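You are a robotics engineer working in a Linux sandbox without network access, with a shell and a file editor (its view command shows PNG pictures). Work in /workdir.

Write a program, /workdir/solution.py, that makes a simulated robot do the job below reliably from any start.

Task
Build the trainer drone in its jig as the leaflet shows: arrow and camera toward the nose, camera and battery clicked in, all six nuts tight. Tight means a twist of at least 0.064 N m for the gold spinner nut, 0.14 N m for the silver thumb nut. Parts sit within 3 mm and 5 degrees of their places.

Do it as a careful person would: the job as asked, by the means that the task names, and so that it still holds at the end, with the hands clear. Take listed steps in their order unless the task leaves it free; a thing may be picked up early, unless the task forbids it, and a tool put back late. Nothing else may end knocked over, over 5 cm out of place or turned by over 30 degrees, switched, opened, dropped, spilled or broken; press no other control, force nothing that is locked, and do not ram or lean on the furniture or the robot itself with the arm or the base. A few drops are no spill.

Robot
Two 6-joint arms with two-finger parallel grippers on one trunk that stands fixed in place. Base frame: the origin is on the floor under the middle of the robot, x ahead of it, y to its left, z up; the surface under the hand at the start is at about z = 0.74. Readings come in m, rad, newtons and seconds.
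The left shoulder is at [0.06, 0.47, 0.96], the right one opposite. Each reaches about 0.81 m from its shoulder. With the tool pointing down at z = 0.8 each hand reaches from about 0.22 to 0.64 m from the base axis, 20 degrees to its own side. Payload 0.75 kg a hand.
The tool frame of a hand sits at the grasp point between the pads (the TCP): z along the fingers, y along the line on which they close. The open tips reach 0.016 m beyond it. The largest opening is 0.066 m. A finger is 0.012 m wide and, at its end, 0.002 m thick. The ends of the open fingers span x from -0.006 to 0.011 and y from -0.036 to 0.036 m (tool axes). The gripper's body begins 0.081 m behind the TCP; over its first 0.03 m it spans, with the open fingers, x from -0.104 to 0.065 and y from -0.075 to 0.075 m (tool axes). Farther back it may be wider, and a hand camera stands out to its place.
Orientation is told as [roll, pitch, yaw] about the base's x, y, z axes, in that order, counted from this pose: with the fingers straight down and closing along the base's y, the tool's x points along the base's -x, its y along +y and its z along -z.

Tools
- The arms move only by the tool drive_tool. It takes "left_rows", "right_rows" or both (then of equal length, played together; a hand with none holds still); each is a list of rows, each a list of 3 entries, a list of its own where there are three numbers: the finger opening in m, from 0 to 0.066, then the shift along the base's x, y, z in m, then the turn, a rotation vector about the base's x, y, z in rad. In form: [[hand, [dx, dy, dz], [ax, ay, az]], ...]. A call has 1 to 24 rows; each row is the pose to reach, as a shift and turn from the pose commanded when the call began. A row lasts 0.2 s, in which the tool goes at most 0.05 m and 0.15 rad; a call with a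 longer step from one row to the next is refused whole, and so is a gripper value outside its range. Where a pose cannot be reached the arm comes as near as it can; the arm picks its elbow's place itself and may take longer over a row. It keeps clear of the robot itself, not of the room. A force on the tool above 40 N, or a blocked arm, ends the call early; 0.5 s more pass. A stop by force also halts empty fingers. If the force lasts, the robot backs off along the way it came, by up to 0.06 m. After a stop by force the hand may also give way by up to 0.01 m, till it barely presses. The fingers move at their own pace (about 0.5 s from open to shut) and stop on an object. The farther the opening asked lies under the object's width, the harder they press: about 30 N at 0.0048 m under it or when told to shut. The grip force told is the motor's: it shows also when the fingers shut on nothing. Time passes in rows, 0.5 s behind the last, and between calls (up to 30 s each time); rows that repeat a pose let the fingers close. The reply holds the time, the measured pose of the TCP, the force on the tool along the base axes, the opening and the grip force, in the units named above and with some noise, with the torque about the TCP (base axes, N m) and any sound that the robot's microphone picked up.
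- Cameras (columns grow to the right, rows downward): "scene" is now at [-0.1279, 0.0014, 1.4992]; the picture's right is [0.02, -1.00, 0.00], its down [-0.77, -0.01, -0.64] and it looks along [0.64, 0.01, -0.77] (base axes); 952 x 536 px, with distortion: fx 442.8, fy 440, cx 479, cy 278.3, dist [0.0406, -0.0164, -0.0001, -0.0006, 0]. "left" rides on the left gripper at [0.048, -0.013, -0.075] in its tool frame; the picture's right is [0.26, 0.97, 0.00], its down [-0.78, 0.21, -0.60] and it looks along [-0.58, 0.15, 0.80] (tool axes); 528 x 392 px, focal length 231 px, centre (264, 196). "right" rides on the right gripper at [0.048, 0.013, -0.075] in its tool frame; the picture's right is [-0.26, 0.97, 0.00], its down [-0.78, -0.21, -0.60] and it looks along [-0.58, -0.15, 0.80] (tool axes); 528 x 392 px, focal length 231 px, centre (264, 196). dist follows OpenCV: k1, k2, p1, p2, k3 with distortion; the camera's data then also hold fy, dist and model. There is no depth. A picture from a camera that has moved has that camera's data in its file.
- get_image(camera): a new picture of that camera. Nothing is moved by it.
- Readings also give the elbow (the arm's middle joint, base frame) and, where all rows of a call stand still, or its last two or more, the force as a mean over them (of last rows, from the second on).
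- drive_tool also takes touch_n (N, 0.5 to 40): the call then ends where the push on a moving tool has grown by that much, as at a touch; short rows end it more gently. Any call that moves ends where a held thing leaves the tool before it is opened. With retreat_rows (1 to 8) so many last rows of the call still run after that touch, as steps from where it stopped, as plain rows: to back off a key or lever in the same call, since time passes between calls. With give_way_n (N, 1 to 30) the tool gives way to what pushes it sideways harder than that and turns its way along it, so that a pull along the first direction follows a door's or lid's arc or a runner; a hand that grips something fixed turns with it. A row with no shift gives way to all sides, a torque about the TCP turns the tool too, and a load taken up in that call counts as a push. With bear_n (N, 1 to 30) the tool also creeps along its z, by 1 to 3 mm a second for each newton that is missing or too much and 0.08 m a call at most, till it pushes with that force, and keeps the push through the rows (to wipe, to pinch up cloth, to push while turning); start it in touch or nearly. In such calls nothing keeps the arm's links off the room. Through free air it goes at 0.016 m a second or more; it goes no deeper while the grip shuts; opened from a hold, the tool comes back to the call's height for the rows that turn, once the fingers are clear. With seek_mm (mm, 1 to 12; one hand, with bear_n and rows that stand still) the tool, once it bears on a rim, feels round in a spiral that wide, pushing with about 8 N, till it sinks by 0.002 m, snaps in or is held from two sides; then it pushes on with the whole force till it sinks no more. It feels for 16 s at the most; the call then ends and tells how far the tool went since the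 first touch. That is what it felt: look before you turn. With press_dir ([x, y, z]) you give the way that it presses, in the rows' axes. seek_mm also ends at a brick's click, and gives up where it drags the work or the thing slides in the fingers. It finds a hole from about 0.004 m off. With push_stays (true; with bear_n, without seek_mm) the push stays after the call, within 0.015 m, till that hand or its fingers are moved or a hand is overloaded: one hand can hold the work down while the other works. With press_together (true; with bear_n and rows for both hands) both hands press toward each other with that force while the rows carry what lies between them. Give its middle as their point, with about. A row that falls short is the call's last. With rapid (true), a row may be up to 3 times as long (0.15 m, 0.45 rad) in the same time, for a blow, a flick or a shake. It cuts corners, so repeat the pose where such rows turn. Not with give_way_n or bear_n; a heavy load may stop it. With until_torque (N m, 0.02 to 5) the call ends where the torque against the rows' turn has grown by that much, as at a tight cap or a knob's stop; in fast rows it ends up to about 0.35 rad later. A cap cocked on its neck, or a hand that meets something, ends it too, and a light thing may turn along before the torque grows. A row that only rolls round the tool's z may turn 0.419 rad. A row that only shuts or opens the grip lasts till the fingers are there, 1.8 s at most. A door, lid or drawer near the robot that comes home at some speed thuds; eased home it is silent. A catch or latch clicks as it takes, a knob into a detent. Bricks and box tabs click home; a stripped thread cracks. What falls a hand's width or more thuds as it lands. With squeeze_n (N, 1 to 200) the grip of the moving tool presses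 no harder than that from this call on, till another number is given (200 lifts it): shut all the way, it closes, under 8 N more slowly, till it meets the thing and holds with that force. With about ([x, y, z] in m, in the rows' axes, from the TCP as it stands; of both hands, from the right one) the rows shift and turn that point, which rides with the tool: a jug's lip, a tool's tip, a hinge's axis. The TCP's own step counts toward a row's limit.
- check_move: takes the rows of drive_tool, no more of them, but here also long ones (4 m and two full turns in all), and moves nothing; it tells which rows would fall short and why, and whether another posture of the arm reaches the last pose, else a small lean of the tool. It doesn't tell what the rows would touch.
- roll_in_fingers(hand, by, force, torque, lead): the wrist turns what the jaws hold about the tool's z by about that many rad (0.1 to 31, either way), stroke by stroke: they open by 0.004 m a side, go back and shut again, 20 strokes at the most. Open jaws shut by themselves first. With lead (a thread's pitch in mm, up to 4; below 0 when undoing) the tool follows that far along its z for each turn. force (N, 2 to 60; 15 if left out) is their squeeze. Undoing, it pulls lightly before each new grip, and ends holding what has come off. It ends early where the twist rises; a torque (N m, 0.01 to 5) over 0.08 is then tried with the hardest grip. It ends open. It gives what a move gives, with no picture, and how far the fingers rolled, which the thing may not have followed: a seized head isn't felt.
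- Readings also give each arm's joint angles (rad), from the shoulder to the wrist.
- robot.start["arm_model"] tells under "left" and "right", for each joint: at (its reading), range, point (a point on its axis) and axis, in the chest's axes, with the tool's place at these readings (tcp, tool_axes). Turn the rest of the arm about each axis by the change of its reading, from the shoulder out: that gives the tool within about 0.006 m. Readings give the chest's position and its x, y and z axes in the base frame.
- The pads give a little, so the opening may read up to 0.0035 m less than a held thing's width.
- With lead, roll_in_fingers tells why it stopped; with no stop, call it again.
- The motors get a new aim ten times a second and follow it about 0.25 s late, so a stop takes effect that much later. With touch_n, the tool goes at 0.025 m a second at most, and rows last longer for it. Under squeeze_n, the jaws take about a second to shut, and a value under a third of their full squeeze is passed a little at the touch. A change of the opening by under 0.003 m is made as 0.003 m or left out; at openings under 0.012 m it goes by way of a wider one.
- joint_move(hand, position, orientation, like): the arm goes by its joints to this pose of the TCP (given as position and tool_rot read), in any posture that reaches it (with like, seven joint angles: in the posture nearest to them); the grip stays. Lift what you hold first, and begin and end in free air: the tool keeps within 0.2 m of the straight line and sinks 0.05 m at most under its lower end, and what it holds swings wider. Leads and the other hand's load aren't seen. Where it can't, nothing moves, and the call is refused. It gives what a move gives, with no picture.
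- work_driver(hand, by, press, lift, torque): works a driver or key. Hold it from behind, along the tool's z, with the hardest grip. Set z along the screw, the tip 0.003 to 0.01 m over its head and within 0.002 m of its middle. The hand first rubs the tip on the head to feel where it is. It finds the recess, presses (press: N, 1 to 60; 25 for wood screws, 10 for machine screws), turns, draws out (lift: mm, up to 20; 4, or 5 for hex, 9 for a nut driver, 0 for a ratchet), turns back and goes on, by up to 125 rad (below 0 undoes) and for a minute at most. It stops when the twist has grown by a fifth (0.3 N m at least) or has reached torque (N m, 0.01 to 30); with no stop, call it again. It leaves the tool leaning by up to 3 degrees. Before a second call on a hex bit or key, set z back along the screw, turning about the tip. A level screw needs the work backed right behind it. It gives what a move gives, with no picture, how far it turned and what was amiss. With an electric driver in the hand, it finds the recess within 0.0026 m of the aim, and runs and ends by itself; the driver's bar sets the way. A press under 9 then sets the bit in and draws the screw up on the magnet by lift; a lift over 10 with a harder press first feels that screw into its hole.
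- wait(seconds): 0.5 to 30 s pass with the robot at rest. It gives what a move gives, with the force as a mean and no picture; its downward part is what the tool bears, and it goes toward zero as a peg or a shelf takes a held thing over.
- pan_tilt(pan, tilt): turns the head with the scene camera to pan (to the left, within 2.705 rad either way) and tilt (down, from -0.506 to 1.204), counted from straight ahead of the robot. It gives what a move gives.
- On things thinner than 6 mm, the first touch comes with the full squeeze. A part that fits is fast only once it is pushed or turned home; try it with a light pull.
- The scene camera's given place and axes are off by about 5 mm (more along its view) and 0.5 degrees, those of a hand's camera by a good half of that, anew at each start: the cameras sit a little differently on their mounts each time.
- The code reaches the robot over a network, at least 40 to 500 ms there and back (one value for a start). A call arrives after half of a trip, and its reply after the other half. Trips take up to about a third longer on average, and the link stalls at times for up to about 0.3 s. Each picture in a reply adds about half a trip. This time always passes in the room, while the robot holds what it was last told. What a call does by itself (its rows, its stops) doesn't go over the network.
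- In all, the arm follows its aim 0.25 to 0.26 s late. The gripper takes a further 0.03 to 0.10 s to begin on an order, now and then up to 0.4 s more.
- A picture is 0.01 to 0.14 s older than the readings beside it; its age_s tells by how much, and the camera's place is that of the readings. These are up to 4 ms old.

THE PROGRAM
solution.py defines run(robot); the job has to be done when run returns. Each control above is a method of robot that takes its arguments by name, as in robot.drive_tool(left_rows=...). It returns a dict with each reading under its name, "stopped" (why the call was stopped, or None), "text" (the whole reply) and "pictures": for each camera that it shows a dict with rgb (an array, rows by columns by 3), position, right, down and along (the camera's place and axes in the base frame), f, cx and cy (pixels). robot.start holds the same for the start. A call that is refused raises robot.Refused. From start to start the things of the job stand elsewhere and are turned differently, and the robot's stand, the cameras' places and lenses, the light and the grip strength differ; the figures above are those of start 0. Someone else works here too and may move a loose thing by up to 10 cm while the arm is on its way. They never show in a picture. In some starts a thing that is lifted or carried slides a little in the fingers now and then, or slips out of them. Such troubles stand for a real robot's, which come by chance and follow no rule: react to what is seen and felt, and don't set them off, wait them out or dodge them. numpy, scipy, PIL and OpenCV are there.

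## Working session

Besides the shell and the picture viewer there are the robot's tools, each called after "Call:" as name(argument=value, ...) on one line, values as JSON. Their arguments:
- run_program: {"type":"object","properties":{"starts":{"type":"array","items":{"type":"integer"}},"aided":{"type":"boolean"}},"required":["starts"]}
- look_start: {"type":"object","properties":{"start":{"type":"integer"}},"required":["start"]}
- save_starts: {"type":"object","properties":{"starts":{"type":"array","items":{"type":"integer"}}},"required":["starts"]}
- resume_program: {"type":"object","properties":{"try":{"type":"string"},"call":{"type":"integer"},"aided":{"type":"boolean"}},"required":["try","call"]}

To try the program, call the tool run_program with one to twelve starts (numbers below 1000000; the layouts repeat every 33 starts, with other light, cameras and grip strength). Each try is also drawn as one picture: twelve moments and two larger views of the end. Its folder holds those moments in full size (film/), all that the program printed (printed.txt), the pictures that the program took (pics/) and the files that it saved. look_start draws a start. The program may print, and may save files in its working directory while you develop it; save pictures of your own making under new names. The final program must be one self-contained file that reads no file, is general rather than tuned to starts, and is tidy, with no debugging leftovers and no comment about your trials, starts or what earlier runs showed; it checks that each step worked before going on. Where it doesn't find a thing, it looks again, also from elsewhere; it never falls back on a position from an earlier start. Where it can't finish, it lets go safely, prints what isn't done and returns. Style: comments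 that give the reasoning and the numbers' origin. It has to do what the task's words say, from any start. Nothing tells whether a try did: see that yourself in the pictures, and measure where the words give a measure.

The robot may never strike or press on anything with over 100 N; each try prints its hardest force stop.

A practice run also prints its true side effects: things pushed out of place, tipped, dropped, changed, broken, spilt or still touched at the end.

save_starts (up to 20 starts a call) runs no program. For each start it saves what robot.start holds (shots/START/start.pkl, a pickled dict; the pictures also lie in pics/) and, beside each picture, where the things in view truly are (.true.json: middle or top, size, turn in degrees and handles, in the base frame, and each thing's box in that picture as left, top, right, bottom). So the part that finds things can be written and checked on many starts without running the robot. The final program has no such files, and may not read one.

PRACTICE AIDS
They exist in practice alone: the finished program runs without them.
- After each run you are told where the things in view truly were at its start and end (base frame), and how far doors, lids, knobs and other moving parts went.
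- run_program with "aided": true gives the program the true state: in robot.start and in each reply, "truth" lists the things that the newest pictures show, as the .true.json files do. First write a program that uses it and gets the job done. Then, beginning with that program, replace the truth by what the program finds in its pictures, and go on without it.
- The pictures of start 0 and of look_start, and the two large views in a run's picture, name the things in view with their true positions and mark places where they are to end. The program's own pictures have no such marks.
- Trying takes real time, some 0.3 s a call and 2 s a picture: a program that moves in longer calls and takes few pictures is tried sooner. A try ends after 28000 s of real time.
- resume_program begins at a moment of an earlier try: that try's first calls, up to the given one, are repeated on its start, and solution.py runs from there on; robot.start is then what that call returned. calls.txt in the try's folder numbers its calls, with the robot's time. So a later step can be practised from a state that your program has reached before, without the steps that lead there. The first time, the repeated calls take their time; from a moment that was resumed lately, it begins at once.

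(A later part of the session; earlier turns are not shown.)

```bash
cd /workdir/dev; cat screw.py
```

```text
from fitter import *
#--
PITCH = 0.8 * MM
# For each kind of nut: its width, the twist that counts as tight, and the squeeze for tightening. The pads slip at
# 0.4 to 0.7 times the squeeze times the width, which is well over that twist and too little to strip the thread.
NUTS = {THUMB_NUT: (19.6 * MM, 0.14, 28), SPINNER: (13.8 * MM, 0.064, 19)}
# How high above a nut's seat the fingertips may stay (mm), each with a cost: the pads roll off a nut that stands
# still the sooner, the less of it they cover. At 9.3 mm they pass over the battery's fence.
TIP_HEIGHTS = {THUMB_NUT: {3.5: 0.0, 5.0: 0.15, 6.5: 0.35, 9.3: 1.7}, SPINNER: {3.5: 0.0, 5.0: 0.5}}
HEADING_STEP = math.radians(4)
# The pictures give a nut's height to within this.
HEIGHT_DOUBT = 1.2 * MM
# A nut that stands lower than this may be on its seat already.
NEARLY_DOWN = 2.8 * MM


def best_stroke(hands, room, kind, seat, firm):
    """The hand, its first pose and the angle for a clockwise sweep round a nut, at one lean and with ease.

    A light stroke is as long as fits in one call, 128 degrees. A firm one is deep, and ends after 48 degrees.
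    """
    best, longest, width = (-np.inf, None, None, 0), 12 if firm else 32, NUTS[kind][0]
    for hand, (low, price), lean in itertools.product(hands, TIP_HEIGHTS[kind].items(), np.radians(np.arange(-44, 61, 4))):
        # At a forward lean the camera looks down along the nut, and tells its height badly.
        price = price if firm else 0.2 * price + 0.3 * (lean > 0.25)
        if math.log(longest) - price < best[0]:
            continue
        headings = bearing(hand, seat[:3, 3]) - HEADING_STEP * np.arange(-67, 68)
        R, drop = tool_turn(0, lean), 3 * math.cos(lean) + 5 * abs(math.sin(lean))
        tools = np.array([pose(rot_z(heading), seat[:3, 3]) for heading in headings]) @ pose(R, (low + drop) * MM * UP - R @ PAD)
        q, cost = hand.joints_for(tools), strain(hand, tools)
        ok = cost < 0.8
        for opening in (width, width + 8 * MM):
            ok[ok] = room.headroom(hand_at(tools[ok], opening), 2) > MM
        steps, run = abs(np.diff(q, axis=0)), 0
        for i in range(1, len(tools)):
            run = min(run + 1, longest) if ok[i] and ok[i - 1] and steps[i - 1].max() < 0.25 else 0
            if run > 2:
                # The less the shoulder has to move, the truer the stroke.
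                worth = math.log(run - 1.5) - price - 0.3 * cost[i - run:i + 1].max() - 15 * steps[i - run:i, 1].mean()
                best = max(best, (worth, hand, tools[i - run], run * HEADING_STEP), key=lambda stroke: stroke[0])
    return best[1:]


class Runner:
    """Turns a nut clockwise, stroke by stroke. The tool cannot stand upright so far out, so it sweeps round a cone.

    Its poses are laid out round the nut's seat. error is how the jig appears shifted to the hand in this posture.
    """

    def __init__(self, fitter, nut, seat, firm):
        self.fitter, self.nut, self.seat, self.firm = fitter, nut, seat, firm
        self.error, self.centre = np.eye(4), np.zeros(3)
        self.width, self.tight, self.squeeze = NUTS[nut.kind]
        self.hand, self.first, self.sweep = best_stroke(fitter.hands, fitter.room(nut), nut.kind, seat, firm)
        if self.hand is None:
            raise Trouble(f'no hand can turn the {nut.kind.name}')
        log('stroke', self.hand.side, math.degrees(self.sweep), 'lean', math.degrees(math.acos(-self.first[2, 2])) * np.sign(self.first[2, 0]), 'firm' * firm, 'pad', (apply(self.first, PAD)[2] - seat[2, 3]) * 1e3)  #D
        self.sway = fitter.sway_of(nut)
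        # Some 6 degrees of each stroke go into the slack of the wrist and the pads.
        self.drop = PITCH * (self.sweep - 0.1) / (2 * math.pi)
        self.lay_out(self.sweep)

    def lay_out(self, sweep):
        """Divides a sweep into rows of 8 degrees, with three shorter ones at each end."""
        count = np.arange(round(sweep / (2 * HEADING_STEP)) + 3)
        shares = np.cumsum(np.r_[0, np.minimum(4, 1 + np.minimum(count, count[::-1]))])
        self.shares = shares / shares[-1]
        self.laid_out = np.array([turned(self.first, rot_z(-sweep * share), self.seat[:3, 3]) for share in self.shares])

    @property
    def tools(self):
        return pose(None, self.centre) @ self.laid_out

    @property
    def height(self):
        return self.nut.T[2, 3] - self.seat[2, 3]

    @property
    def twist(self):
        """The twist about the nut's axis. Only the torque about the tool's own is free of the large joints' friction."""
        axis = self.hand.reading[:3, 2]
        return self.hand.reply[self.hand.side + '_ft_torque'] @ axis / axis[2]

    def miss(self, k):
        return apply(self.hand.T, PAD) - apply(self.tools[k], PAD)

    def path_through(self, tools):
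        """Joint angles for some poses and a last, slight clockwise roll, so that the wrist's friction always reads alike."""
        path = self.hand.joints_for(tools)
        return np.vstack([path, path[-1] + (0, 0, 0, 0, 0, 0.02 * MIRROR[self.hand.side])])

    def approach(self):
        """Comes down round the nut at the sweep's end, and looks at it from there and from the sweep's start."""
        hand, fitter = self.hand, self.fitter
        hand.opening = self.width + 0.013
        fitter.travel(hand, shifted(self.tools[-1], 0.025 * UP))
        shots = [hand.look()]
        self.error = fitter.locate_frame(shots, self.nut.middle, self.error)
        self.aim_at(shots)
        hand.opening = self.width + 0.010
        hand.go(self.tools[-1], 0.04, free=False)
        shots = self.look_both_ways()
        self.error = fitter.locate_frame(shots, self.nut.middle, self.error)
        self.aim_at(shots)

    def aim_at(self, shots):
        """Measures the nut, and centres the strokes on it. A motor arm that has swivelled is drawn back a little."""
        fitter, nut = self.fitter, self.nut
        others = [(part.kind.shape, self.error @ part.T) for part in fitter.fixtures[:1] + fitter.built if part.kind not in PROPS and part is not nut]
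        # Only the two ends of a long stroke differ enough for their pictures to give a height.
        gauges = len(shots) > 1 and not self.firm
        T = fitter.find_nut(shots, nut, self.error @ nut.T, others, (2 if gauges else 0.3) * MM)
        log('nut', self.height * 1e3, '->', ((inv(self.error @ self.seat) @ T)[:3, 3] * 1e3).round(1), truth('nut', self.seat))  #D
        nut.T = pose(self.seat[:3, :3], (inv(self.error) @ T)[:3, 3])
        if gauges:
            nut.to_go = max(0.0, self.height) + HEIGHT_DOUBT
        swivel = (nut.T - self.seat)[:3, 3] @ self.sway
        self.centre = T[:3, 3] - self.seat[:3, 3] - self.height * UP - np.clip(swivel, -MM, MM) * self.sway

    def swing_back(self):
        """Opens the fingers and goes back to the sweep's start in an arch, which keeps them off what lies below."""
        hand = self.hand
        arch = np.array([shifted(T, 4 * MM * UP * math.sin(math.pi * share) ** 0.5) for T, share in zip(self.tools, self.shares)])
        path = self.path_through(arch[::-1])
        back = hand.leads(path)
        hand.send([back[0], self.width + 0.009, *back[1:], back[-1], back[-1]])
        hand.learn_aim(path[-1])

    def look_both_ways(self):
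        first = self.hand.look()
        self.swing_back()
        return [first, self.hand.look()]

    def get_round(self):
        """Makes sure that the open fingers stand round the nut at the sweep's start."""
        if norm(self.miss(0)) > 2.5 * MM:
            log('  again', self.miss(0) * 1e3)  #D
            self.hand.go(shifted(self.tools[0], 0.008 * UP), 0.05)
            self.hand.go(self.tools[0], 0.04)
            if self.hand.settle(self.tools[0]) > 4 * MM:
                raise Trouble(f'the fingers do not get round the {self.nut.kind.name}')

    def stroke(self, squeeze):
        """Grips the nut and sweeps round. Returns by how much the twist then exceeds that on the open hand."""
        hand, idle = self.hand, self.twist
        self.get_round()
        start = self.miss(0)  #D
        self.nut.T, self.nut.to_go = shifted(self.nut.T, -np.clip(self.height, 0, self.drop) * UP), self.nut.to_go - self.drop
        # The hand bears down a little while it grips, so as not to lift the drone. No nut takes as much as 0.8 N m.
        ahead = hand.leads(self.path_through(pose(None, -0.7 * MM * UP) @ self.tools))
        try:
            hand.send([0.0, ahead[0], *ahead, ahead[-1]], squeeze_n=squeeze, until_torque=0.8)
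        except Stopped:
            # Mostly the pads have rolled off the nut, which they do only when it stands still.
            self.nut.to_go -= PITCH / 2
            raise
        log('  stroke', squeeze, (start * 1e3).round(1), (self.miss(-1) * 1e3).round(1), hand.width * 1e3, hand.reply[hand.side + '_grip_force'], 'tz', self.twist, idle, self.twist - idle)  #D
        if abs(hand.width - self.width) > 3.5 * MM or hand.heard('crack'):
            raise Trouble(f'the {self.nut.kind.name} gives way')
        return self.twist - idle

    def turn(self, drop, squeeze, astray=np.inf):
        """Strokes that should lower the nut by drop, unless one ends astray, and a look. Returns the drop that is due."""
        for count in range(1, math.ceil(drop / self.drop) + 1):
            self.stroke(squeeze)
            if count * self.drop >= drop or norm(self.miss(-1)[:2]) > astray:
                break
            self.swing_back()
        self.hand.send([self.width + 0.009] * 2)
        self.aim_at(self.look_both_ways())
        return count * self.drop

    def run_down(self, lowest):
        """Turns the nut down to a height with a light grip, looking after every two turns at the most."""
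        before, due, stalls = self.height, 0.0, 0
        while self.height > lowest + 0.3 * MM:
            due += self.turn(min(2 * PITCH, self.height - lowest), 10 + 3 * stalls, 3 * MM)
            if due > PITCH:
                stalls += before - self.height < 0.4 * due
                before, due = self.height, 0.0
            if stalls and self.height < NEARLY_DOWN:
                return
            if stalls > 2:
                if self.height > THREAD[self.nut.kind] - MM:
                    self.fitter.unseat(self.nut)
                raise Trouble(f'the {self.nut.kind.name} does not run down')

    def feel(self):
        """The twist that the nut holds. It rises and falls with the nut's facets, so the strokes differ in length."""
        twists = []
        for share in (1.0, 0.8, 0.6) * 2:
            self.lay_out(share * self.sweep)
            twists.append(self.stroke(self.squeeze))
            self.swing_back()
        self.lay_out(self.sweep)
        log('  FEEL', np.round(twists, 2))  #D
        return sorted(twists)[-2]

    def tighten(self):
        """Makes the strokes that are still to go, in the last of which the pads slip, and measures the twist.

        The wrist's torque is a rough gauge, so it also does if the nut has had three more turns than it has room for.
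        """
        while self.nut.to_go > -3 * PITCH:
            drop = min(PITCH, self.nut.to_go - 4 * self.drop)
            if drop < self.drop and self.feel() > self.tight:
                return
            self.turn(drop if drop >= self.drop else PITCH / 2, self.squeeze)

    def draw(self, shift):
        """Grips the nut and draws it aside.

        That takes up to 6 N, for which the soft arm has to aim up to 25 mm farther, and about 2 mm spring back.
        """
        hand, way = self.hand, unit(shift)
        self.centre = self.centre + np.clip((self.nut.T - self.seat)[:3, 3] @ self.sway, -MM, MM) * self.sway
        self.get_round()
        hand.send([0.0] * 3, squeeze_n=self.squeeze)
        start = hand.T
        for reach in np.arange(0.005, 0.03, 0.003):
            hand.go(shifted(start, reach * (way - 0.15 * UP)), 0.03, free=False)
            log('  draw', reach * 1e3, (hand.T - start)[:3, 3] * 1e3)  #D
            if (hand.T - start)[:3, 3] @ way > norm(shift) + 0.5 * MM:
                break
        hand.send([hand.idle(hand.q)] * 2)
        self.fitter.let_go(hand)
```

```bash
cd /workdir/dev; cat build.py
```

```text
from screw import *
#--


class Builder(Fitter):
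    """Goes through the leaflet's steps."""

    def part_of(self, step):
        return next((part for part in self.built if part.step == step), None)

    def open_seats(self):
        return [seat for step, seat in enumerate(seats_in(self.jig)) if not self.part_of(step)]

    def plan(self, part, seat):
        return next_move(self.hands, part, alike(part.kind, seat), self.room(part), self.jig, self.penalty.get(part.kind, 0.0))

    def plan_aside(self, part, keep_off=()):
        """The best carry of a part to a spot that stays free, and from where it can go on to its seat."""
        seat = next(seat for kind, seat in self.open_seats() if kind is part.kind)
        to_come = [(DISC if kind in PROPS else kind.shape, T) for kind, T in self.open_seats()]
        return by_relay(self.hands, part, alike(part.kind, shifted(seat, THREAD.get(part.kind, 0) * UP)), self.room(part),
                        Room(self.bodies(part) + to_come + list(keep_off)), self.jig, self.penalty.get(part.kind, 0.0))

    def effort(self, part, room):
        """The cost of the best grip by which a part can be picked up at all."""
        return min(cheapest(part.kind, ease(hand, part.kind, part.T), [(room, part.T)])[0] for hand in self.hands)

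    def shut_in_by(self, kind, seat):
        """A loose part that would be hard to pick up once a seat is filled, or that lies in the way of filling it."""
        body = (DISC if kind in PROPS else kind.shape), seat
        spare = [part for part in self.loose if part.kind is not kind and norm(part.middle - apply(seat, kind.shape.middle)) < 0.2]
        for part in spare:
            now, then = (self.effort(part, Room(self.bodies(part) + more)) for more in ([], [body]))
            if np.isfinite(now) and then > max(now + 0.8, 3.0):
                return part
        return None

    def in_way_of(self, part):
        """The loose part without which another could be picked up most easily."""
        near = [other for other in self.loose if other is not part and norm(other.middle - part.middle) < 0.1 + other.kind.shape.radius]
        return min(near, key=lambda other: min(self.effort(part, self.room(part, other)), 50) + norm(other.middle - part.middle), default=None)

    def next_carry(self, kind, seat):
        """The part to be carried next for a step, and a function that plans that carry."""
        part = self.shut_in_by(kind, seat)
        if part:
            return part, lambda: self.plan_aside(part)
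        parts = sorted((part for part in self.loose if part.kind is kind), key=lambda part: norm(part.middle - seat[:3, 3]))
        # A part that is on its way already, or that was put wrongly, is taken first.
        wanted = self.last_carried if self.last_carried in parts else parts[0]
        if not wanted.inspected or np.isfinite(self.effort(wanted, self.room(wanted))) or not self.in_way_of(wanted):
            return wanted, lambda: self.plan(wanted, seat)
        part = self.in_way_of(wanted)
        return part, lambda: self.plan_aside(part, [(DISC, pose(None, wanted.middle + 0.04 * UP))])

    def spin_clear(self, propeller, part):
        """Notes where a propeller's blades stand. If they keep the hands from a part below, a finger pushes them round."""
        bare = not any(nut.kind is SPINNER and norm((nut.T - propeller.T)[:2, 3]) < 0.02 for nut in self.built)
        for _ in range(3):
            propeller.T, propeller.spins = self.measure(self.nearest(propeller.middle), propeller)[0].T, False
            angles, bodies = np.radians(np.arange(-60, 60, 10)), self.bodies(part, propeller)
            efforts = np.array([min(9, self.effort(part, Room(bodies + [(propeller.kind.shape, propeller.T @ pose(rot_z(angle)))])))
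                                for angle in angles])
            log('spin', efforts.round(1))  #D
            angle, room, pushes = angles[np.argmin(efforts + np.roll(efforts, 1) + np.roll(efforts, -1))], self.room(propeller), []
            if efforts[angles == 0] < efforts.min() + 1 or not angle or not bare:
                return
            # The finger starts in a gap 45 mm from the shaft, where it touches a blade 0.3 rad from the blade's middle.
            arc = np.linspace(-0.8 * np.sign(angle), angle - 0.3 * np.sign(angle), 20)
            for hand, blade, lean in itertools.product(self.hands, np.radians((0, 120, 240)), np.arange(0, 1, 0.15)):
                R = tool_turn(bearing(hand, propeller.middle), lean)
                tools = np.array([pose(R, apply(propeller.T @ pose(rot_z(blade + a)), (0.045, 0, 0)) - R @ PAD) for a in arc])
                pushes.append((strain(hand, tools).max() + crowding(room, tools, np.zeros(len(arc))).max() + lean, hand, tools))
            cost, hand, tools = min(pushes, key=lambda push: push[0])
            if np.isinf(cost):
                return
            hand.opening = 0.0
            self.travel(hand, shifted(tools[0], 0.025 * UP))
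            hand.go(tools[0], 0.04, free=False)
            hand.follow(hand.joints_for(tools), free=False)
            self.lift(hand)

    def search(self, kind):
        """Looks for a missing part round where it was last seen, then all over the bench, and last under the propellers."""
        wanted = self.missing(kind)

        def found():
            return self.missing(kind) < wanted

        if kind in self.last_seen:
            self.look_round(kind, self.last_seen.pop(kind))
        self.survey(found)
        for propeller in [part for part in self.loose if part.kind in PROPS and part.middle[2] > TABLE + 0.012]:
            if kind in NUTS and not found():
                peg = propeller.T
                self.convey(propeller, lambda: self.plan_aside(propeller, [(DISC, peg)]))
                self.look_round(kind, peg)
        log('search', kind.name, wanted, '->', self.missing(kind), [(p.middle.round(3), round(p.match, 2)) for p in self.loose if p.kind is kind])  #D
        if not found():
            raise Trouble(f'the {kind.name} is nowhere to be seen')

    def build_in(self, hand, part, step):
        part.step, part.spins = step, part.kind in PROPS
        self.built.append(part)
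        if hand.doubt > 3 or clearance(hand, self.room(), [hand.q]) < 0.02:
            self.lift(hand)
        if part.kind not in NUTS:
            self.check(hand, part)

    def convey(self, part, plan, step=None, looked=None):
        """Picks a part up by a plan, and fits it as a step or sets it down. looked: the hand that has just inspected it."""
        move = plan()
        if np.isinf(move.cost):
            for propeller in [other for other in self.built if other.spins and norm((other.middle - part.middle)[:2]) < 0.1]:
                self.spin_clear(propeller, part)
            move = plan()
        if np.isinf(move.cost):
            raise Trouble(f'no hand gets at the {part.kind.name}')
        log('move', part.kind.name, move.hand.side, move.cost, move.final, show(move.goal), 'hold', grips_of(part.kind).centre[move.grip] * 1e3, 'lean', math.degrees(math.acos(-(part.T @ grips_of(part.kind).T[move.grip])[2, 2])))  #D
        if move.hand is not looked:
            self.inspect(move.hand, part)
        before = self.penalty.get(part.kind, 0.0)
        self.take(move.hand, part, move.grip)
        mark(self, 'held')  #D
        if move.final:
            self.build_in(move.hand, self.insert(move.hand, move.goal), step)
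        else:
            self.set_down(move.hand, move.goal)
            self.last_carried = self.loose[-1]
        self.penalty[part.kind] = 0.0 if move.final else before

    def carry(self, step):
        """Makes one carry toward filling a step's seat."""
        kind, seat = seats_in(self.jig)[step]
        seat = shifted(self.seat_on_host(kind, seat), THREAD.get(kind, 0) * UP)
        for part in self.built:
            part.spins = part.kind in PROPS
        # Whatever was lost is looked for at once, as it may lie where something else is to go.
        for lost in list(self.last_seen):
            self.search(lost)
        if not any(part.kind is kind for part in self.loose):
            self.search(kind)
        part, plan = self.next_carry(kind, seat)
        hand = plan().hand or self.nearest(part.middle)
        self.inspect(hand, part)
        home = min(alike(kind, seat), key=lambda T: gap(T, part.T)[1])
        home = shifted(home, np.clip((part.T - home)[2, 3], -THREAD.get(kind, 0), 0) * UP)
        if part.kind is kind and kind not in CLICKING and tilt_of(part.T) < 0.1 and norm(
                apply(part.T, kind.mates) - apply(home, kind.mates)).max() < (3 if kind.host else 6) * MM:
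            # It slipped out of the fingers right over its seat, or it is a nut that was lost from sight on its stud.
            self.loose.remove(part)
            self.build_in(hand, Part(kind, home), step)
        else:
            self.convey(part, plan, step, hand)

    def fill(self, step):
        """Carries until a step's seat is filled, and returns the part in it."""
        for _ in range(8):
            if self.part_of(step):
                return self.part_of(step)
            self.carry(step)
        raise Trouble(f'the {seats_in(self.jig)[step][0].name} does not get to its place')

    def runner(self, step, firm):
        runner = Runner(self, self.fill(step), seats_in(self.jig)[step][1], firm)
        runner.approach()
        return runner

    def height(self, step):
        return (self.fill(step).T - seats_in(self.jig)[step][1])[2, 3]

    def run_down(self, step, lowest):
        """Runs a nut down to a height above its seat, unless it is nearly down already."""
        if self.height(step) > NEARLY_DOWN:
            runner = self.runner(step, False)
            runner.run_down(lowest)
            self.lift(runner.hand)

    def tighten(self, step, times=1):
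        """Tightens a nut, unless that was done so many times, and sees that it is down on its seat."""
        nut = self.fill(step)
        if nut.tightenings < times:
            runner = self.runner(step, True)
            runner.tighten()
            self.lift(runner.hand)
            self.view_nut(nut)
            log('TIGHT', self.height(step) * 1e3, truth('nut', nut.T))  #D
            # A nut that looks high is worked on for as long as that lowers it.
            if NEARLY_DOWN < self.height(step) < nut.stood - MM:
                nut.stood = self.height(step)
                raise Trouble(f'the {nut.kind.name} is not down on its seat')
            nut.T, nut.to_go, nut.tightenings = shifted(nut.T, -self.height(step) * UP), 0.0, times

    def true_up(self, step):
        """Tightening may swivel a motor's arm on its pins. This draws it back by its nut, if need be.

        The motor is twice as far from the pins as the arm's middle, so a little more than 3 mm there is let pass in the end.
        """
        self.do(step)
        nut, seat = self.part_of(step), seats_in(self.jig)[step][1]
        while nut.draws < 3:
            self.view_nut(nut)
            nut.T = shifted(nut.T, -self.height(step) * UP)
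            self.swivel(self.host(SPINNER, seat), nut.T[:3, 3])
            off = (nut.T - seat)[:3, 3] @ self.sway_of(nut)
            log('true up', off * 1e3, truth('nut', seat))  #D
            if abs(off) < (2.4 + 0.4 * nut.draws) * MM:
                return
            nut.draws += 1
            runner = self.runner(step, False)
            runner.draw(-off * runner.sway)
            self.lift(runner.hand)
            nut.T = seat

    def press_frame(self):
        """The frame lies loose in the jig and may have ridden up on a tab, so the shut fingers press it down at its middle.

        Returns by how much its top then stands too high.
        """
        top = max(self.built, key=lambda part: part.middle[2] - norm((part.middle - self.jig[:3, 3])[:2]))
        point = apply(top.T, (0, 0, top.kind.shape.high[2] if top.kind is BATTERY else PLATE * MM))
        hand = self.nearest(point)
        hand.opening = 0.0
        tools = np.array([pose(R, point + 8 * MM * UP - R @ PAD) for lean in np.arange(0, 1, 0.1) for R in [tool_turn(bearing(hand, point), lean)]])
        tool = tools[np.argmin(strain(hand, tools) + tools[:, 2, 2])]
        self.travel(hand, shifted(tool, 0.02 * UP))
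        hand.go(tool, 0.04, free=False)
        hand.bear(12)
        high = hand_at([hand.T], 0.0)[0, :, 2].min() - point[2]
        log('frame raised', high * 1e3)  #D
        hand.bear(1)
        self.lift(hand)
        return high

    def finish(self):
        # The hand's height is true to 2 mm, and the jig's tabs are 6 mm high.
        if self.press_frame() > 3.5 * MM:
            raise Trouble('the frame does not lie flat in the jig')

    def do(self, step):
        kind, seat = seats_in(self.jig)[step]
        if kind in PROPS and not self.part_of(step):
            arm = self.host(kind, seat)
            arm.T = self.measure(self.nearest(seat[:3, 3]), arm)[0].T
        self.fill(step)
        if kind is SPINNER:
            self.run_down(step, 0.3 * MM)
            self.tighten(step)
        elif kind is THUMB_NUT and seats_in(self.jig)[step + 1][0] is THUMB_NUT:
            # One thumb nut alone would tip the plates like a see-saw, so the first waits just short of its seat.
            self.run_down(step, 0.9 * MM)
        elif kind is THUMB_NUT:
            self.run_down(step - 1, 0.9 * MM)
            # The light strokes cover little of a low thumb nut, so they end before it can stall.
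            self.run_down(step, 1.8 * MM)
            for k, times in ((step, 1), (step - 1, 1), (step, 2)):
                self.tighten(k, times)

    def persist(self, action, *arguments):
        """Tries something until it works, clearing up after each mishap."""
        jolted = False
        for _ in range(14):
            try:
                self.recover()
                if jolted:
                    self.press_frame()
                return action(*arguments)
            except Exception as trouble:
                # Besides a Trouble this may be a call that the robot refuses, or a fit that has no picture to go by.
                log('TROUBLE', trouble, '' if isinstance(trouble, Trouble) else __import__('traceback').format_exc())  #D
                mark(self, 'trouble')  #D
                why = trouble
                jolted = not jolted and any(part.kind is TRAY for part in self.built) and any(
                    clearance(hand, Room([part.body for part in self.built]), [hand.q]) < 0 for hand in self.hands)
        raise Trouble(why)

    def build(self, first=0):
        for step in range(first, len(seats_in(self.jig))):
            self.done = step  #D
            mark(self, 'step')  #D
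            self.persist(self.do, step)
        for nut in [part for part in self.built if part.kind is SPINNER]:
            self.persist(self.true_up, nut.step)
        self.persist(self.finish)

    def withdraw(self):
        """Sets down whatever is still held, and takes both hands clear of the bench."""
        self.persist(self.rest, self.hands)

    def undone(self):
        unfitted = [f'{KIT[kind] - fitted} {kind.name} not fitted' for kind in KIT
                    for fitted in [sum(part.kind is kind for part in self.built)] if fitted < KIT[kind]]
        return unfitted + [f'a {part.kind.name} not tight' for part in self.built if part.kind in NUTS and not part.tightenings]


def run(robot):
    builder = Builder(robot)
    try:
        builder.persist(builder.set_up)
        builder.persist(builder.survey, builder.has_all)
        builder.build()
        print('The drone is built.')
    except Trouble as trouble:
        print(f'Stopped because {trouble}. Not done:', ', '.join(builder.undone()) or 'the last check')
    try:
        builder.withdraw()
    except Trouble as trouble:
        print(f'The hands are not parked, because {trouble}.')
```

```bash
cd /workdir/dev; cat hand.py
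```

```text
from find import *
#--
# The point of the pads that is set on a hold: 3 mm up from the fingertips, in the middle of their width.
PAD = np.array([3.0, 0, 13.0]) * MM


class Trouble(Exception):
    """Something did not go as it should; the step is to be looked at afresh."""


class Stopped(Trouble):
    """The robot ended a move early: by force, by torque, or because the load left the fingers."""


def reachable(q):
    return np.all((q > LOWEST) & (q < HIGHEST), -1)


def between(A, B, share):
    return pose(rot(share * turn_of(B[:3, :3] @ A[:3, :3].T)) @ A[:3, :3], A[:3, 3] + share * (B[:3, 3] - A[:3, 3]))


def gap(A, B):
    """How far apart two poses are: in m, and in rad."""
    return norm(A[:3, 3] - B[:3, 3]), norm(turn_of(A[:3, :3] @ B[:3, :3].T))


class Hand:
    """One arm, steered by where its tool truly is: the joints' readings plus their calibrated offsets."""

    def __init__(self, robot, side):
        self.robot, self.side, self.clicked = robot, side, False
        self.calibrate(np.zeros(15))
        self.take(robot.start)
        self.opening = WIDEST
        self.lose_aim()
        self.told_mount = self.mount = inv(self.reading) @ camera_pose(robot.start['pictures'][side])
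        self.white = self.load = self.expected = self.held_width = self.best_match = None

    def calibrate(self, errors):
        """errors: the joints' offsets, a shift of the shoulder, and a shift and a turn of the tool on its wrist."""
        self.errors, self.offsets = errors, errors[:6]
        self.base, self.tip = pose(None, errors[6:9]), pose(rot(errors[12:]), errors[9:12])

    def tool_at(self, q):
        return self.base @ forward(self.side, q) @ self.tip

    def joints_for(self, T):
        return inverse(self.side, inv(self.base) @ T @ inv(self.tip))

    def take(self, reply):
        side = self.side
        turn = Rotation.from_euler('xyz', reply[side + '_tool_rot']).as_matrix()
        self.reading = pose(turn @ DOWN, reply[side + '_position'])
        self.width, self.reply = reply[side + '_width'], reply
        self.clicked = self.clicked or self.heard('snap', 'click')

    @property
    def q(self):
        return inverse(self.side, self.reading) + self.offsets

    @property
    def T(self):
        return self.tool_at(self.q)

    def lag(self, q, way):
        """How far each joint comes to rest from its aim, after moving up (way 1), down (-1) or not at all (0).

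        Sag and friction were measured in free air; the shoulder's both grow with the reach.
        """
        reach = norm(forward(self.side, q)[:2, 3] - SHOULDER[self.side][:2])
        sag = np.array([0, 7 + 40 * reach, 5, -1, 0.5, 0]) / 1000
        friction = np.array([2.5, 11 + 18 * reach, 5, 2, 4.5, 2.2]) / 1000
        return sag - way * friction

    def send(self, steps, **options):
        """Plays a list of steps, each an aim for the joints or an opening."""
        todo, last = [], self.aim
        for step in steps:
            T = last
            if np.isscalar(step):
                self.opening = float(np.clip(step, 0, WIDEST))
            else:
                T = forward(self.side, np.clip(step - self.offsets, *STOPS))
            shift, turn = gap(T, last)
            # A row may take 0.05 m and 0.15 rad.
            count = int(max(shift / 0.049, turn / 0.148)) + 1
            todo += [(self.opening, between(last, T, (k + 1) / count)) for k in range(count)]
            last = T
        for first in range(0, len(todo), 24):
            chunk = todo[first:first + 24]
            rows = [[opening, (T[:3, 3] - self.aim[:3, 3]).tolist(), turn_of(T[:3, :3] @ self.aim[:3, :3].T).tolist()]
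                    for opening, T in chunk]
            self.take(self.robot.drive_tool(**{self.side + '_rows': rows}, **options))
            self.opening, self.aim = chunk[-1]
            if self.reply['stopped']:
                self.lose_aim()
                raise Stopped(f'the {self.side} hand was stopped: {self.reply["stopped"]}')

    def lose_aim(self):
        """At the start and after a stop, the pose last commanded is known only to lie within the joints' slack."""
        self.aim, self.doubt = forward(self.side, self.idle(self.q) - self.offsets), 20.0

    def learn_aim(self, q):
        """Corrects the belief in the commanded pose by where a free move to q has ended.

        doubt is the belief's variance in units of a move's own scatter, which is about 1 mm.
        """
        meant = forward(self.side, q - self.offsets)
        self.doubt = max(self.doubt + 0.05, gap(meant, self.reading)[0] / (2 * MM) - 1.5)
        gain = self.doubt / (self.doubt + 1)
        near = between(meant, self.reading, gain)
        self.aim = pose(near[:3, :3] @ meant[:3, :3].T @ self.aim[:3, :3], self.aim[:3, 3] + near[:3, 3] - meant[:3, 3])
        self.doubt *= 1 - gain

    def jump(self, q):
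        """A joint move, which works from any posture and sets the commanded pose outright."""
        aim = self.idle(q) - self.offsets
        T = forward(self.side, aim)
        self.take(self.robot.joint_move(hand=self.side, position=T[:3, 3].tolist(), like=np.insert(aim, 2, 0).tolist(),
                                        orientation=Rotation.from_matrix(T[:3, :3] @ DOWN).as_euler('xyz').tolist()))
        self.aim, self.doubt = T, 2.0

    def leads(self, path):
        """Aims that take the joints along a path, each leading by the joint's lag. The first takes up the slack."""
        moves, way, aims = np.ptp(path, axis=0) > 0.0008, np.zeros(6), []
        for q, step in zip(path, np.gradient(path, axis=0)):
            way = np.where(moves & (abs(step) > 1e-5), np.sign(step), way)
            aims.append(q - self.lag(q, way if aims else 0.8 * way))
        return aims

    def idle(self, q):
        """The aim that leaves the joints at q in the middle of their slack."""
        return q - self.lag(q, np.zeros(6))

    def follow(self, path, free=True):
        """Takes the joints along a path and waits two rows for them to arrive. free: it is to end touching nothing."""
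        aims = self.leads(np.vstack([self.q, path]))
        self.send([*aims, aims[-1], aims[-1]])
        if free:
            self.learn_aim(path[-1])

    def line(self, goal, speed=0.1, start=None):
        """Joint angles along the straight way to a pose, row by row, slowing toward the end."""
        start = self.T if start is None else start
        shift, turn = gap(goal, start)
        rows = int(1.5 * max(shift, 0.2 * turn) / (0.2 * speed)) + 1
        shares = np.sin(np.arange(1, rows + 1) / rows * math.pi / 2)
        return self.joints_for(np.array([between(start, goal, s) for s in shares]))

    def go(self, goal, speed=0.1, free=True):
        self.follow(self.line(goal, speed), free)

    def swing(self, q, start=None):
        """Joint angles along the way to q that turns all joints evenly."""
        start = self.q if start is None else start
        rows = int(np.max(abs(q - start) / (0.06, 0.06, 0.09, 0.12, 0.12, 0.125))) + 2
        return start + (q - start) * (np.arange(1, rows + 1) / rows)[:, None]

    def settle(self, goal):
        """Nudges the pads, twice at the most, to within a millimetre of a goal. Returns how far off they still are."""
        for _ in range(2):
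            miss = apply(self.T, PAD) - apply(goal, PAD)
            log('  settle', miss * 1e3)  #D
            if max(norm(miss[:2]), abs(miss[2])) < MM:
                break
            self.go(goal, 0.03)
        return norm(apply(self.T, PAD) - apply(goal, PAD))

    def bear(self, newtons):
        """Presses straight down with a force for some three seconds."""
        try:
            self.send([self.opening] * 12, bear_n=newtons, press_dir=[0, 0, -1])
        except Stopped:
            if not self.clicked:
                raise
        log('bear', newtons, self.T[:3, 3] * 1e3, np.array(self.reply[self.side + '_wrist_force']))  #D
        self.lose_aim()

    def heard(self, *sounds):
        return any(sound in line for line in self.reply.get('text', '').splitlines() if line.startswith('heard') for sound in sounds)

    def grips(self, width):
        """Whether the shut fingers have a thing of about that width between them. The pads give by up to 3.5 mm."""
        return min(width - 3.7 * MM, 0.7 * width) < self.width < width + 6 * MM

    def look(self):
        return Shot(self, self.robot.get_image(camera=self.side)['pictures'][self.side])

    def viewpoint(self, target, distance, R, uv=(264, 80)):
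        """The tool's pose, turned by R, from which its camera shows a point at a pixel and a distance."""
        ray = unit(np.array([(uv[0] - 264) / 231, (uv[1] - 196) / 231, 1]))
        return pose(R, target - R @ apply(self.mount, ray * distance))


def table_colour(view):
    """The bare table fills most of the bench in any picture; the brighter half of it is out of the shadows."""
    grid = np.stack([*np.meshgrid(np.arange(0.28, 0.72, 0.01), np.arange(-0.5, 0.5, 0.01)), np.full((100, 44), TABLE)], -1)
    uv = view.pixels(grid)
    colours = view.colours(uv)[view.shows(uv)]
    light = colours.mean(1)
    return np.median(colours[light >= np.median(light)], 0) if len(light) > 100 else None


class Shot(View):
    """A hand camera's picture, with the fingers in it marked as covered."""

    def __init__(self, hand, picture):
        super().__init__(picture, 1.0)
        self.hand, self.width = hand, hand.width
        self.joints = inverse(hand.side, self.T @ inv(hand.told_mount))
        self.fingers = Shape(finger_solids(hand.width))
        self.place()
        self.table = table_colour(self)
        if hand.white is not None:
            self.white = hand.white

    def place(self):
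        """Works out the camera's pose by the hand's present calibration."""
        self.tool = self.hand.tool_at(self.joints + self.hand.offsets)
        self.T = self.tool @ self.hand.mount
        self.covered = cv2.dilate(self.mask([(self.fingers, self.tool)]), np.ones((5, 5), np.uint8))

    def bare(self, T=None):
        """The same picture with nothing marked as covered, for things that lie in front of the fingers."""
        view = copy.copy(self)
        view.covered, view.T = np.zeros_like(self.covered), self.T if T is None else T
        return view
```

```bash
cd /workdir/dev; cat plan.py
```

```text
from bench import *
#--
HOVER = 0.05
# The jig is screwed to the bench this far behind its front edge. Before that edge stands the robot's own deck.
BENCH_FRONT = 0.243
OWN_DECK = Shape([box(0, 195, -800, 800, 700, 840, BLACK)]), np.eye(4)


def skin(low, high, spacing):
    """Points all over the sides and the first end of a four-sided loft."""
    low, high = np.array(low, float), np.array(high, float)
    u, v, w = (np.linspace(0, 1, int(length / spacing) + 2) for length in (
        norm(high[1] - high[0]), norm(high[3] - high[0]), norm(high[0] - low[0])))
    u, v, w = (x.reshape(-1, 1) for x in np.meshgrid(u, v, w))
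    c = low[:, None] * (1 - w) + high[:, None] * w
    points = (c[0] * (1 - u) + c[1] * u) * (1 - v) + (c[3] * (1 - u) + c[2] * u) * v
    return points[((u % 1 == 0) | (v % 1 == 0) | (w == 0)).ravel()] * MM


def hand_points():
    """Points on the hand in the tool's frame, and with which finger each moves (1, -1, or 0 for none).

    The blocks are the rail, the unused camera, the wrist and the hand's camera, each grown by 3 mm.
    """
    rings = [[(x0, y0, z), (x1, y0, z), (x1, y1, z), (x0, y1, z)] for z, x0, x1, y0, y1 in FINGER_SECTIONS]
    finger = np.vstack([skin(a, b, spacing) for a, b, spacing in zip(rings, rings[1:], (4.5, 7, 9, 10))])
    blocks = np.vstack([skin(*([(x0, -y, z), (x1, -y, z), (x1, y, z), (x0, y, z)] for z in (z0, z1)), spacing)
                        for x0, x1, y, z0, z1, spacing in ((-40, 28, 78, -72, -108, 9), (-107, -52, 24, -78, -133, 9),
                                                           (-38, 38, 33, -108, -200, 20), (34, 62, 26, -61, -89, 9))])
    sides = np.r_[np.ones(len(finger)), -np.ones(len(finger)), np.zeros(len(blocks))]
    return np.vstack([finger, finger * (1, -1, 1), blocks]).astype(np.float32), sides.astype(np.float32)


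HAND, FINGER_SIDE = hand_points()
CORNERS = np.unique((HAND @ np.array([(x, y, z) for x in (-2, -1, -0.3, 0.3, 1, 2) for y in (-0.3, 0.3) for z in (1,)]).T).argmax(0))


def hand_at(tools, openings, some=slice(None)):
    """The hand's points for a stack of tool poses."""
    tools = np.asarray(tools, np.float32)
    spread = np.multiply.outer(np.broadcast_to(openings, len(tools)) / 2, FINGER_SIDE[some]).astype(np.float32)
    return HAND[some] @ tools[:, :3, :3].transpose(0, 2, 1) + tools[:, None, :3, 3] + spread[..., None] * tools[:, None, :3, 1]


class Room:
    """A map of how high things stand on the bench, in cells of 1 mm. Hands come and go from above."""

    CORNER, CELLS = np.array([0.1, -0.8]), np.array([950, 1600])

    def __init__(self, bodies):
        self.maps = {0: np.full(self.CELLS, TABLE, np.float32)}
        for shape, T in bodies + [OWN_DECK]:
            for (low, high, _, _), normals, offsets in zip(shape.solids, shape.normals, shape.offsets):
                corners = apply(T, np.vstack([low, high]))
                cells = np.rint((corners[:, :2] - self.CORNER) / MM).astype(np.int32)
                (i0, j0), (i1, j1) = np.clip([cells.min(0), cells.max(0) + 1], 0, self.CELLS)
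                if i0 == i1 or j0 == j1:
                    continue
                inside = np.zeros((i1 - i0, j1 - j0), np.uint8)
                cv2.fillConvexPoly(inside, cv2.convexHull((cells - (i0, j0))[:, ::-1].astype(np.int32)), 1)
                x, y = np.ogrid[i0:i1, j0:j1]
                x, y, top = x * MM + self.CORNER[0] - T[0, 3], y * MM + self.CORNER[1] - T[1, 3], corners[:, 2].max()
                for n, offset in zip(normals @ T[:3, :3].T, offsets):
                    if n[2] > 0.2:
                        top = np.minimum(top, T[2, 3] + (offset - n[0] * x - n[1] * y) / n[2])
                patch = self.maps[0][i0:i1, j0:j1]
                np.maximum(patch, top * inside, out=patch)

    def headroom(self, points, margin):
        """The least height of each set of points above all that lies within margin (mm) of them."""
        if margin not in self.maps:
            self.maps[margin] = cv2.dilate(self.maps[0], cv2.getStructuringElement(cv2.MORPH_ELLIPSE, (2 * margin + 1,) * 2))
        i, j = (np.clip((points[..., k] - np.float32(self.CORNER[k] - MM / 2)) * np.float32(1 / MM), 0, self.CELLS[k] - 1)
                .astype(np.int32) for k in (0, 1))
        return (points[..., 2] - self.maps[margin][i, j]).min(-1)


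def square_grips(kind):
    """The tool's poses in a part's frame, turned round each hold's closing axis as far as the part leaves room."""
    rows = []
    for centre, axis, width, cost in kind.holds:
        ahead = -UP if abs(axis[2]) < 0.5 else np.array([0, 1.0, 0])
        for angle in np.radians(np.arange(-180, 180, 6)):
            z = rot(axis * angle) @ ahead
            R = np.column_stack([np.cross(axis, z), axis, z])
            if any((lie @ z)[2] < -0.45 for lie in kind.rests + kind.falls if abs(lie[2] @ axis) < 0.5) or z[2] < -0.45:
                rows.append((pose(R, centre - R @ PAD), centre, width, cost))
    T, _, width, _ = (np.array(column) for column in zip(*rows))
    free = np.ones(len(T), bool)
    for first in range(0, len(T), 100):
        points = hand_at(T[first:first + 100], width[first:first + 100] + 6 * MM)
        for ball, normals, offsets in zip(kind.shape.balls, kind.shape.normals, kind.shape.offsets):
            grip, point = np.nonzero(((points - ball[:3].astype(np.float32)) ** 2).sum(-1) < (ball[3] + MM) ** 2)
            free[first + grip[(points[grip, point] @ normals.T - offsets).max(1) < 0.3 * MM]] = False
    return [row for row, ok in zip(rows, free) if ok]


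def hub_grips(kind):
    """A propeller's blades leave no room for a fingertip's whole width, and a sloping blade twists out of a grip.

    So the tool leans, and the low corners of its tips pinch the hub: one on the low side of a blade's root, the
    other in the gap opposite. They stand 3.5 mm over the hub's foot, where the first lies on the blade.
    """
    s, rows = 1 if kind is BLUE_PROP else -1, []
    for blade in (0, 120, 240):
        for aside, cost in ((13, 0.3), (21, 0.0), (28, 0.3)):
            toward = s * rot_z(math.radians(blade - s * aside))[:, 1]
            for lean in np.radians(np.arange(12, 47, 4)):
                z, edge = -toward * math.sin(lean) - UP * math.cos(lean), toward * math.cos(lean) - UP * math.sin(lean)
                for x in (edge, -edge):
                    R = np.column_stack([x, np.cross(z, x), z])
                    pad = (3.5 * UP - 5.3 * edge - 3 * z) * MM
                    rows.append((pose(R, pad - R @ PAD), 5 * MM * UP, 12.6 * MM, cost + 3 * max(0, 0.35 - lean, lean - 0.62)))
    return rows


def blade_grips(kind):
    """Where the hub is shut in, a blade is pinched edge to edge, far out where it slopes least, to move it clear."""
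    s, rows = 1 if kind is BLUE_PROP else -1, []
    for blade in np.radians((0, 120, 240)):
        for lean in np.radians(np.arange(0, 45, 4)):
            for facing in (0, math.pi):
                R = rot_z(blade) @ rot_x(0.1 * s) @ rot_y(-lean) @ DOWN @ rot_z(facing)
                pad = rot_z(blade) @ (46, s, 2.5 + 3 * math.cos(lean) + 5 * math.sin(lean)) * MM
                rows.append((pose(R, pad - R @ PAD), rot_z(blade) @ (46, s, 4.5) * MM, 16.5 * MM, ROUGH + 1))
    return rows


class Grips:
    """All ways to hold a kind: the tool's pose in the part's frame, the point between the pads, the width, a cost."""

    def __init__(self, kind):
        rows = hub_grips(kind) + blade_grips(kind) if kind in PROPS else square_grips(kind)
        self.T, self.centre, self.width, self.cost = (np.array(column) for column in zip(*rows))

    def like(self, grip):
        """Which grips are much the same as one of them."""
        return (norm(self.centre - self.centre[grip]) < 5 * MM) & (norm(self.T[:, :3, 1:3] - self.T[grip, :3, 1:3]).max(1) < 0.25)


GRIPS = {}


def grips_of(kind):
    if kind not in GRIPS:
        GRIPS[kind] = Grips(kind)
    return GRIPS[kind]


def strain(hand, tools):
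    """A cost for how near each pose takes the arm to its limits; infinite beyond them."""
    q = hand.joints_for(tools)
    slack = np.minimum(q - LOWEST, HIGHEST - q) / (0.2, 0.08, 0.35, 0.3, 0.3, 0.15)
    return np.where(reachable(q), (np.maximum(0, 1 - slack) ** 2).sum(-1), np.inf)


def ease(hand, kind, T, exact=False):
    """The cost of each grip on a part at pose T, the things round it aside.

    Where the place has to be exact, it also counts how flat the camera looks at it, and whether the camera shows
    the points that have to fit.
    """
    grips = grips_of(kind)
    tools = T @ grips.T
    cost = np.full(len(tools), np.inf)
    k = np.flatnonzero((tools[:, 2, 2] < -0.5) & (abs(tools[:, 2, 1]) < 0.6) & ((grips.cost < ROUGH) | (not exact)))
    k = k[hand_at(tools[k], grips.width[k], CORNERS)[..., 2].min(1, initial=9) > TABLE - 0.5 * MM]
    tools = tools[k]
    above = tools + np.outer(np.r_[UP, 0], [0, 0, 0, max(HOVER, exact * (kind.entry + 0.015))])
    flat = 1 - unit(tools[:, :3, :3] @ (hand.mount[:3, 3] - PAD))[:, 2]
    cost[k] = (grips.cost[k] / 2 + (2.0 if exact else 1.3) * np.maximum(strain(hand, tools), strain(hand, above))
               + 1.5 * (1 + tools[:, 2, 2]) + (1.5 if exact else 0.5) * flat)
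    if exact:
        seen = ((kind.marks - grips.T[k, None, :3, 3]) @ grips.T[k, :3, :3] - hand.mount[:3, 3]) @ hand.mount[:3, :3]
        u, v = (seen[..., axis] / np.maximum(seen[..., 2], MM) * 231 for axis in (0, 1))
        # The shut fingers fill the picture from 35 px above its middle down, but for the gap between them.
        hidden = (abs(u) > 250) | (v < -185) | ((v > -35 + 0.3 * abs(u)) & (abs(u) > 20))
        cost[k] += 1.2 * hidden.mean(1)
    return cost


def crowding(room, tools, width):
    """A cost for how near the hand, its fingers open by 4 mm a side or shut, comes to things; infinite if it touches."""
    cost = np.zeros(len(tools))
    for first in range(0, len(tools), 100):
        k = slice(first, first + 100)
        points = np.hstack([hand_at(tools[k], width[k] + 8 * MM), hand_at(tools[k], width[k], slice(0, 2 * (FINGER_SIDE > 0).sum(), 2))])
        cost[k] = sum(price * (room.headroom(points, margin) < -0.5 * MM) for margin, price in ((3, 1.0), (6, 0.4), (10, 0.15)))
        cost[k][room.headroom(points, 1) < -0.5 * MM] = np.inf
    return cost


def cheapest(kind, cost, places, batch=60, most=900):
    """The grip that costs least once the crowding at some places, each a room and the part's pose in it, is added."""
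    grips, best, pick = grips_of(kind), np.inf, None
    order = np.argsort(cost)[:most]
    order = order[np.isfinite(cost[order])]
    for first in range(0, len(order), batch):
        k = order[first:first + batch]
        total = cost[k]
        for room, T in places:
            k, total = k[total < best], total[total < best]
            total = total + crowding(room, T @ grips.T[k], grips.width[k])
        if len(k) and total.min() < best:
            best, pick = total.min(), k[total.argmin()]
    return best, pick


class Move:
    """One carry: a hand takes a part with a grip and sets it down at a pose."""

    def __init__(self, cost, hand, grip, goal, final):
        self.cost, self.hand, self.grip, self.goal, self.final = cost, hand, grip, goal, final


def direct(hands, part, seats, room, penalty):
    """The best way to take a part straight to one of its seats."""
    moves = []
    for hand in hands:
        take = ease(hand, part.kind, part.T) + penalty
        for seat in seats:
            cost, grip = cheapest(part.kind, take + ease(hand, part.kind, seat, True), [(room, part.T), (room, seat)])
            moves.append(Move(cost, hand, grip, seat, True))
    return min(moves, key=lambda move: move.cost)


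def resting_places(kind, room, jig, turns):
    """Free spots of the bench, spread out and as near as may be to where both hands reach, each with a cost."""
    spots = np.stack(np.meshgrid(np.arange(0.26, 0.62, 0.01), np.arange(-0.45, 0.451, 0.01)), -1).reshape(-1, 2)
    far = np.max([norm(spots - shoulder[:2]) for shoulder in SHOULDER.values()], 0)
    # What slips out of the fingers near the bench's edge may end on the floor.
    risk = 1.5 * np.maximum(0, 1 - (spots[:, 0] - jig[0, 3] + BENCH_FRONT) / 0.13) ** 2
    outline = np.vstack([kind.shape.a[::len(kind.shape.a) // 40 + 1], kind.shape.core])
    places = []
    for R in turns:
        lying = np.array([kind.resting(rot_z(yaw) @ R) for yaw in np.radians(np.arange(0, 360, 30 if kind.fold < 2 else 15))])
        free, roomy = np.zeros((2, len(spots), len(lying)), bool)
        for k, T in enumerate(lying):
            points = (apply(T, outline) * (1, 1, 0) + np.pad(spots, ((0, 0), (0, 1)), constant_values=TABLE)[:, None])
            feet = apply(T, kind.shape.a)
            front = spots[:, 0] + feet[feet[:, 2] < TABLE + 0.5 * MM, 0].min()
            free[:, k] = (room.headroom(points, 6) > -0.5 * MM) & (front > jig[0, 3] - BENCH_FRONT + 0.025)
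            roomy[:, k] = room.headroom(points, 20) > -0.5 * MM
        worth = np.where(free.any(1), 0.3 * free.mean(1) + 0.2 * (free & roomy).mean(1) - 3 * far - risk, -np.inf)
        # Ten spots, or more of them where each allows only a few turns of the part.
        enough = len(places) + 100
        for count in range(30):
            i = worth.argmax()
            if np.isinf(worth[i]) or count >= 10 and len(places) > enough:
                break
            places += [(shifted(T, (*spots[i], 0)), risk[i] + 0.3 * ~ok) for T, ok in zip(lying[free[i]], roomy[i][free[i]])]
            worth[norm(spots - spots[i]) < 0.055] = -np.inf
    return places


# A stop on the way costs time and adds a chance of dropping the part.
STOP = 1.5


def by_relay(hands, part, seats, room, later, jig, penalty):
    """The best first carry of a way that sets the part down, where the later room is free, and takes it up anew.

    The way may have up to three stops: to turn a part over, or to change hands. The crowding at a stop is slow to work
    out, so that is done only once the stop is on what then seems the best way.
    """
    kind, grips = part.kind, grips_of(part.kind)

    def costs(room, T, exact=False):
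        """A table by hand and grip."""
        cost = np.array([ease(hand, kind, T, exact) for hand in hands], np.float32)
        k = np.flatnonzero(np.isfinite(cost).any(0))
        cost[:, k] += crowding(room, T @ grips.T[k], grips.width[k]) if room else 0
        return cost

    take, give = costs(room, part.T) + penalty, np.min([costs(room, seat, True) for seat in seats], 0)
    fallen = all((part.T[2, :3] * R[2]).sum() < 0.7 for R in kind.rests) and kind.fold
    places = resting_places(kind, later, jig, kind.rests + kind.falls * bool(fallen))
    here, tight = np.array([costs(None, T) for T, _ in places]), np.array([cost for _, cost in places])
    worked_out = set()
    while places:
        # finishes[n] is what it costs to finish from each grip with n more stops at the most.
        finishes, onwards = [give], []
        for _ in range(3):
            onwards.append((here + finishes[-1]).min((1, 2)) + tight)
            finishes.append(np.minimum(give, (here + (onwards[-1] + STOP)[:, None, None]).min(0)))
        totals = (here + take).min((1, 2)) + onwards[2]
        way = [totals.argmin()]
        if np.isinf(totals[way[0]]):
            break
        for n in (2, 1):
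            hand, grip = np.unravel_index((here[way[-1]] + finishes[n]).argmin(), give.shape)
            if finishes[n][hand, grip] < give[hand, grip]:
                way.append((here[:, hand, grip] + onwards[n - 1]).argmin())
        if worked_out.issuperset(way):
            hand, grip = np.unravel_index((here[way[0]] + take).argmin(), give.shape)
            return Move(totals[way[0]], hands[hand], grip, places[way[0]][0], False)
        for k in set(way) - worked_out:
            here[k] = costs(later, places[k][0])
        worked_out.update(way)
    return Move(np.inf, None, None, None, False)


def next_move(hands, part, seats, room, jig, penalty):
    straight = direct(hands, part, seats, room, penalty)
    if straight.cost < 3.0:
        return straight
    stop = by_relay(hands, part, seats, room, room, jig, penalty)
    return straight if straight.cost < stop.cost + STOP else stop


def seats_in(jig):
    """The leaflet's steps in their order, each a kind and where it goes. The jig's x runs to the tail."""
    def at(x, y, z, degrees=0):
        return jig @ pose(rot_z(math.radians(degrees)), np.array([x, y, z]) * MM)

    arms, clamp = DECK + PLATE, DECK + PLATE + BAR
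    tray, prop = clamp + TUBE, arms + MOTOR
    motors = {d: MOTOR_X * rot_z(math.radians(d))[:2, 0] for d in (45, -45, 135, -135)}
    return ([(BOTTOM, at(0, 0, DECK))]
            + [(GREY_ARM if abs(d) < 90 else RED_ARM, at(0, 0, arms, d)) for d in motors]
            + [(CLAMP_PLATE, at(0, 0, clamp)), (CAMERA, at(SOCKET_X, 0, arms)), (BOARD, at(0, 0, clamp + 2)), (TRAY, at(0, 0, tray))]
            + [(THUMB_NUT, at(x, 0, tray + PLATE)) for x in (STUD_X, -STUD_X)] + [(BATTERY, at(0, 0, tray + PLATE))]
            + [(BLUE_PROP if d in (45, -135) else WHITE_PROP, at(*xy, prop)) for d, xy in motors.items()]
            + [(SPINNER, at(*xy, prop + HUB)) for xy in motors.values()])


def alike(kind, seat):
    """All poses in which a part does as well as in a seat. A propeller or a nut may be turned anyhow."""
    count = kind.fold if kind.fold in (1, 2) else 24
    return [seat @ pose(rot_z(2 * math.pi * k / count)) for k in range(count)]
```

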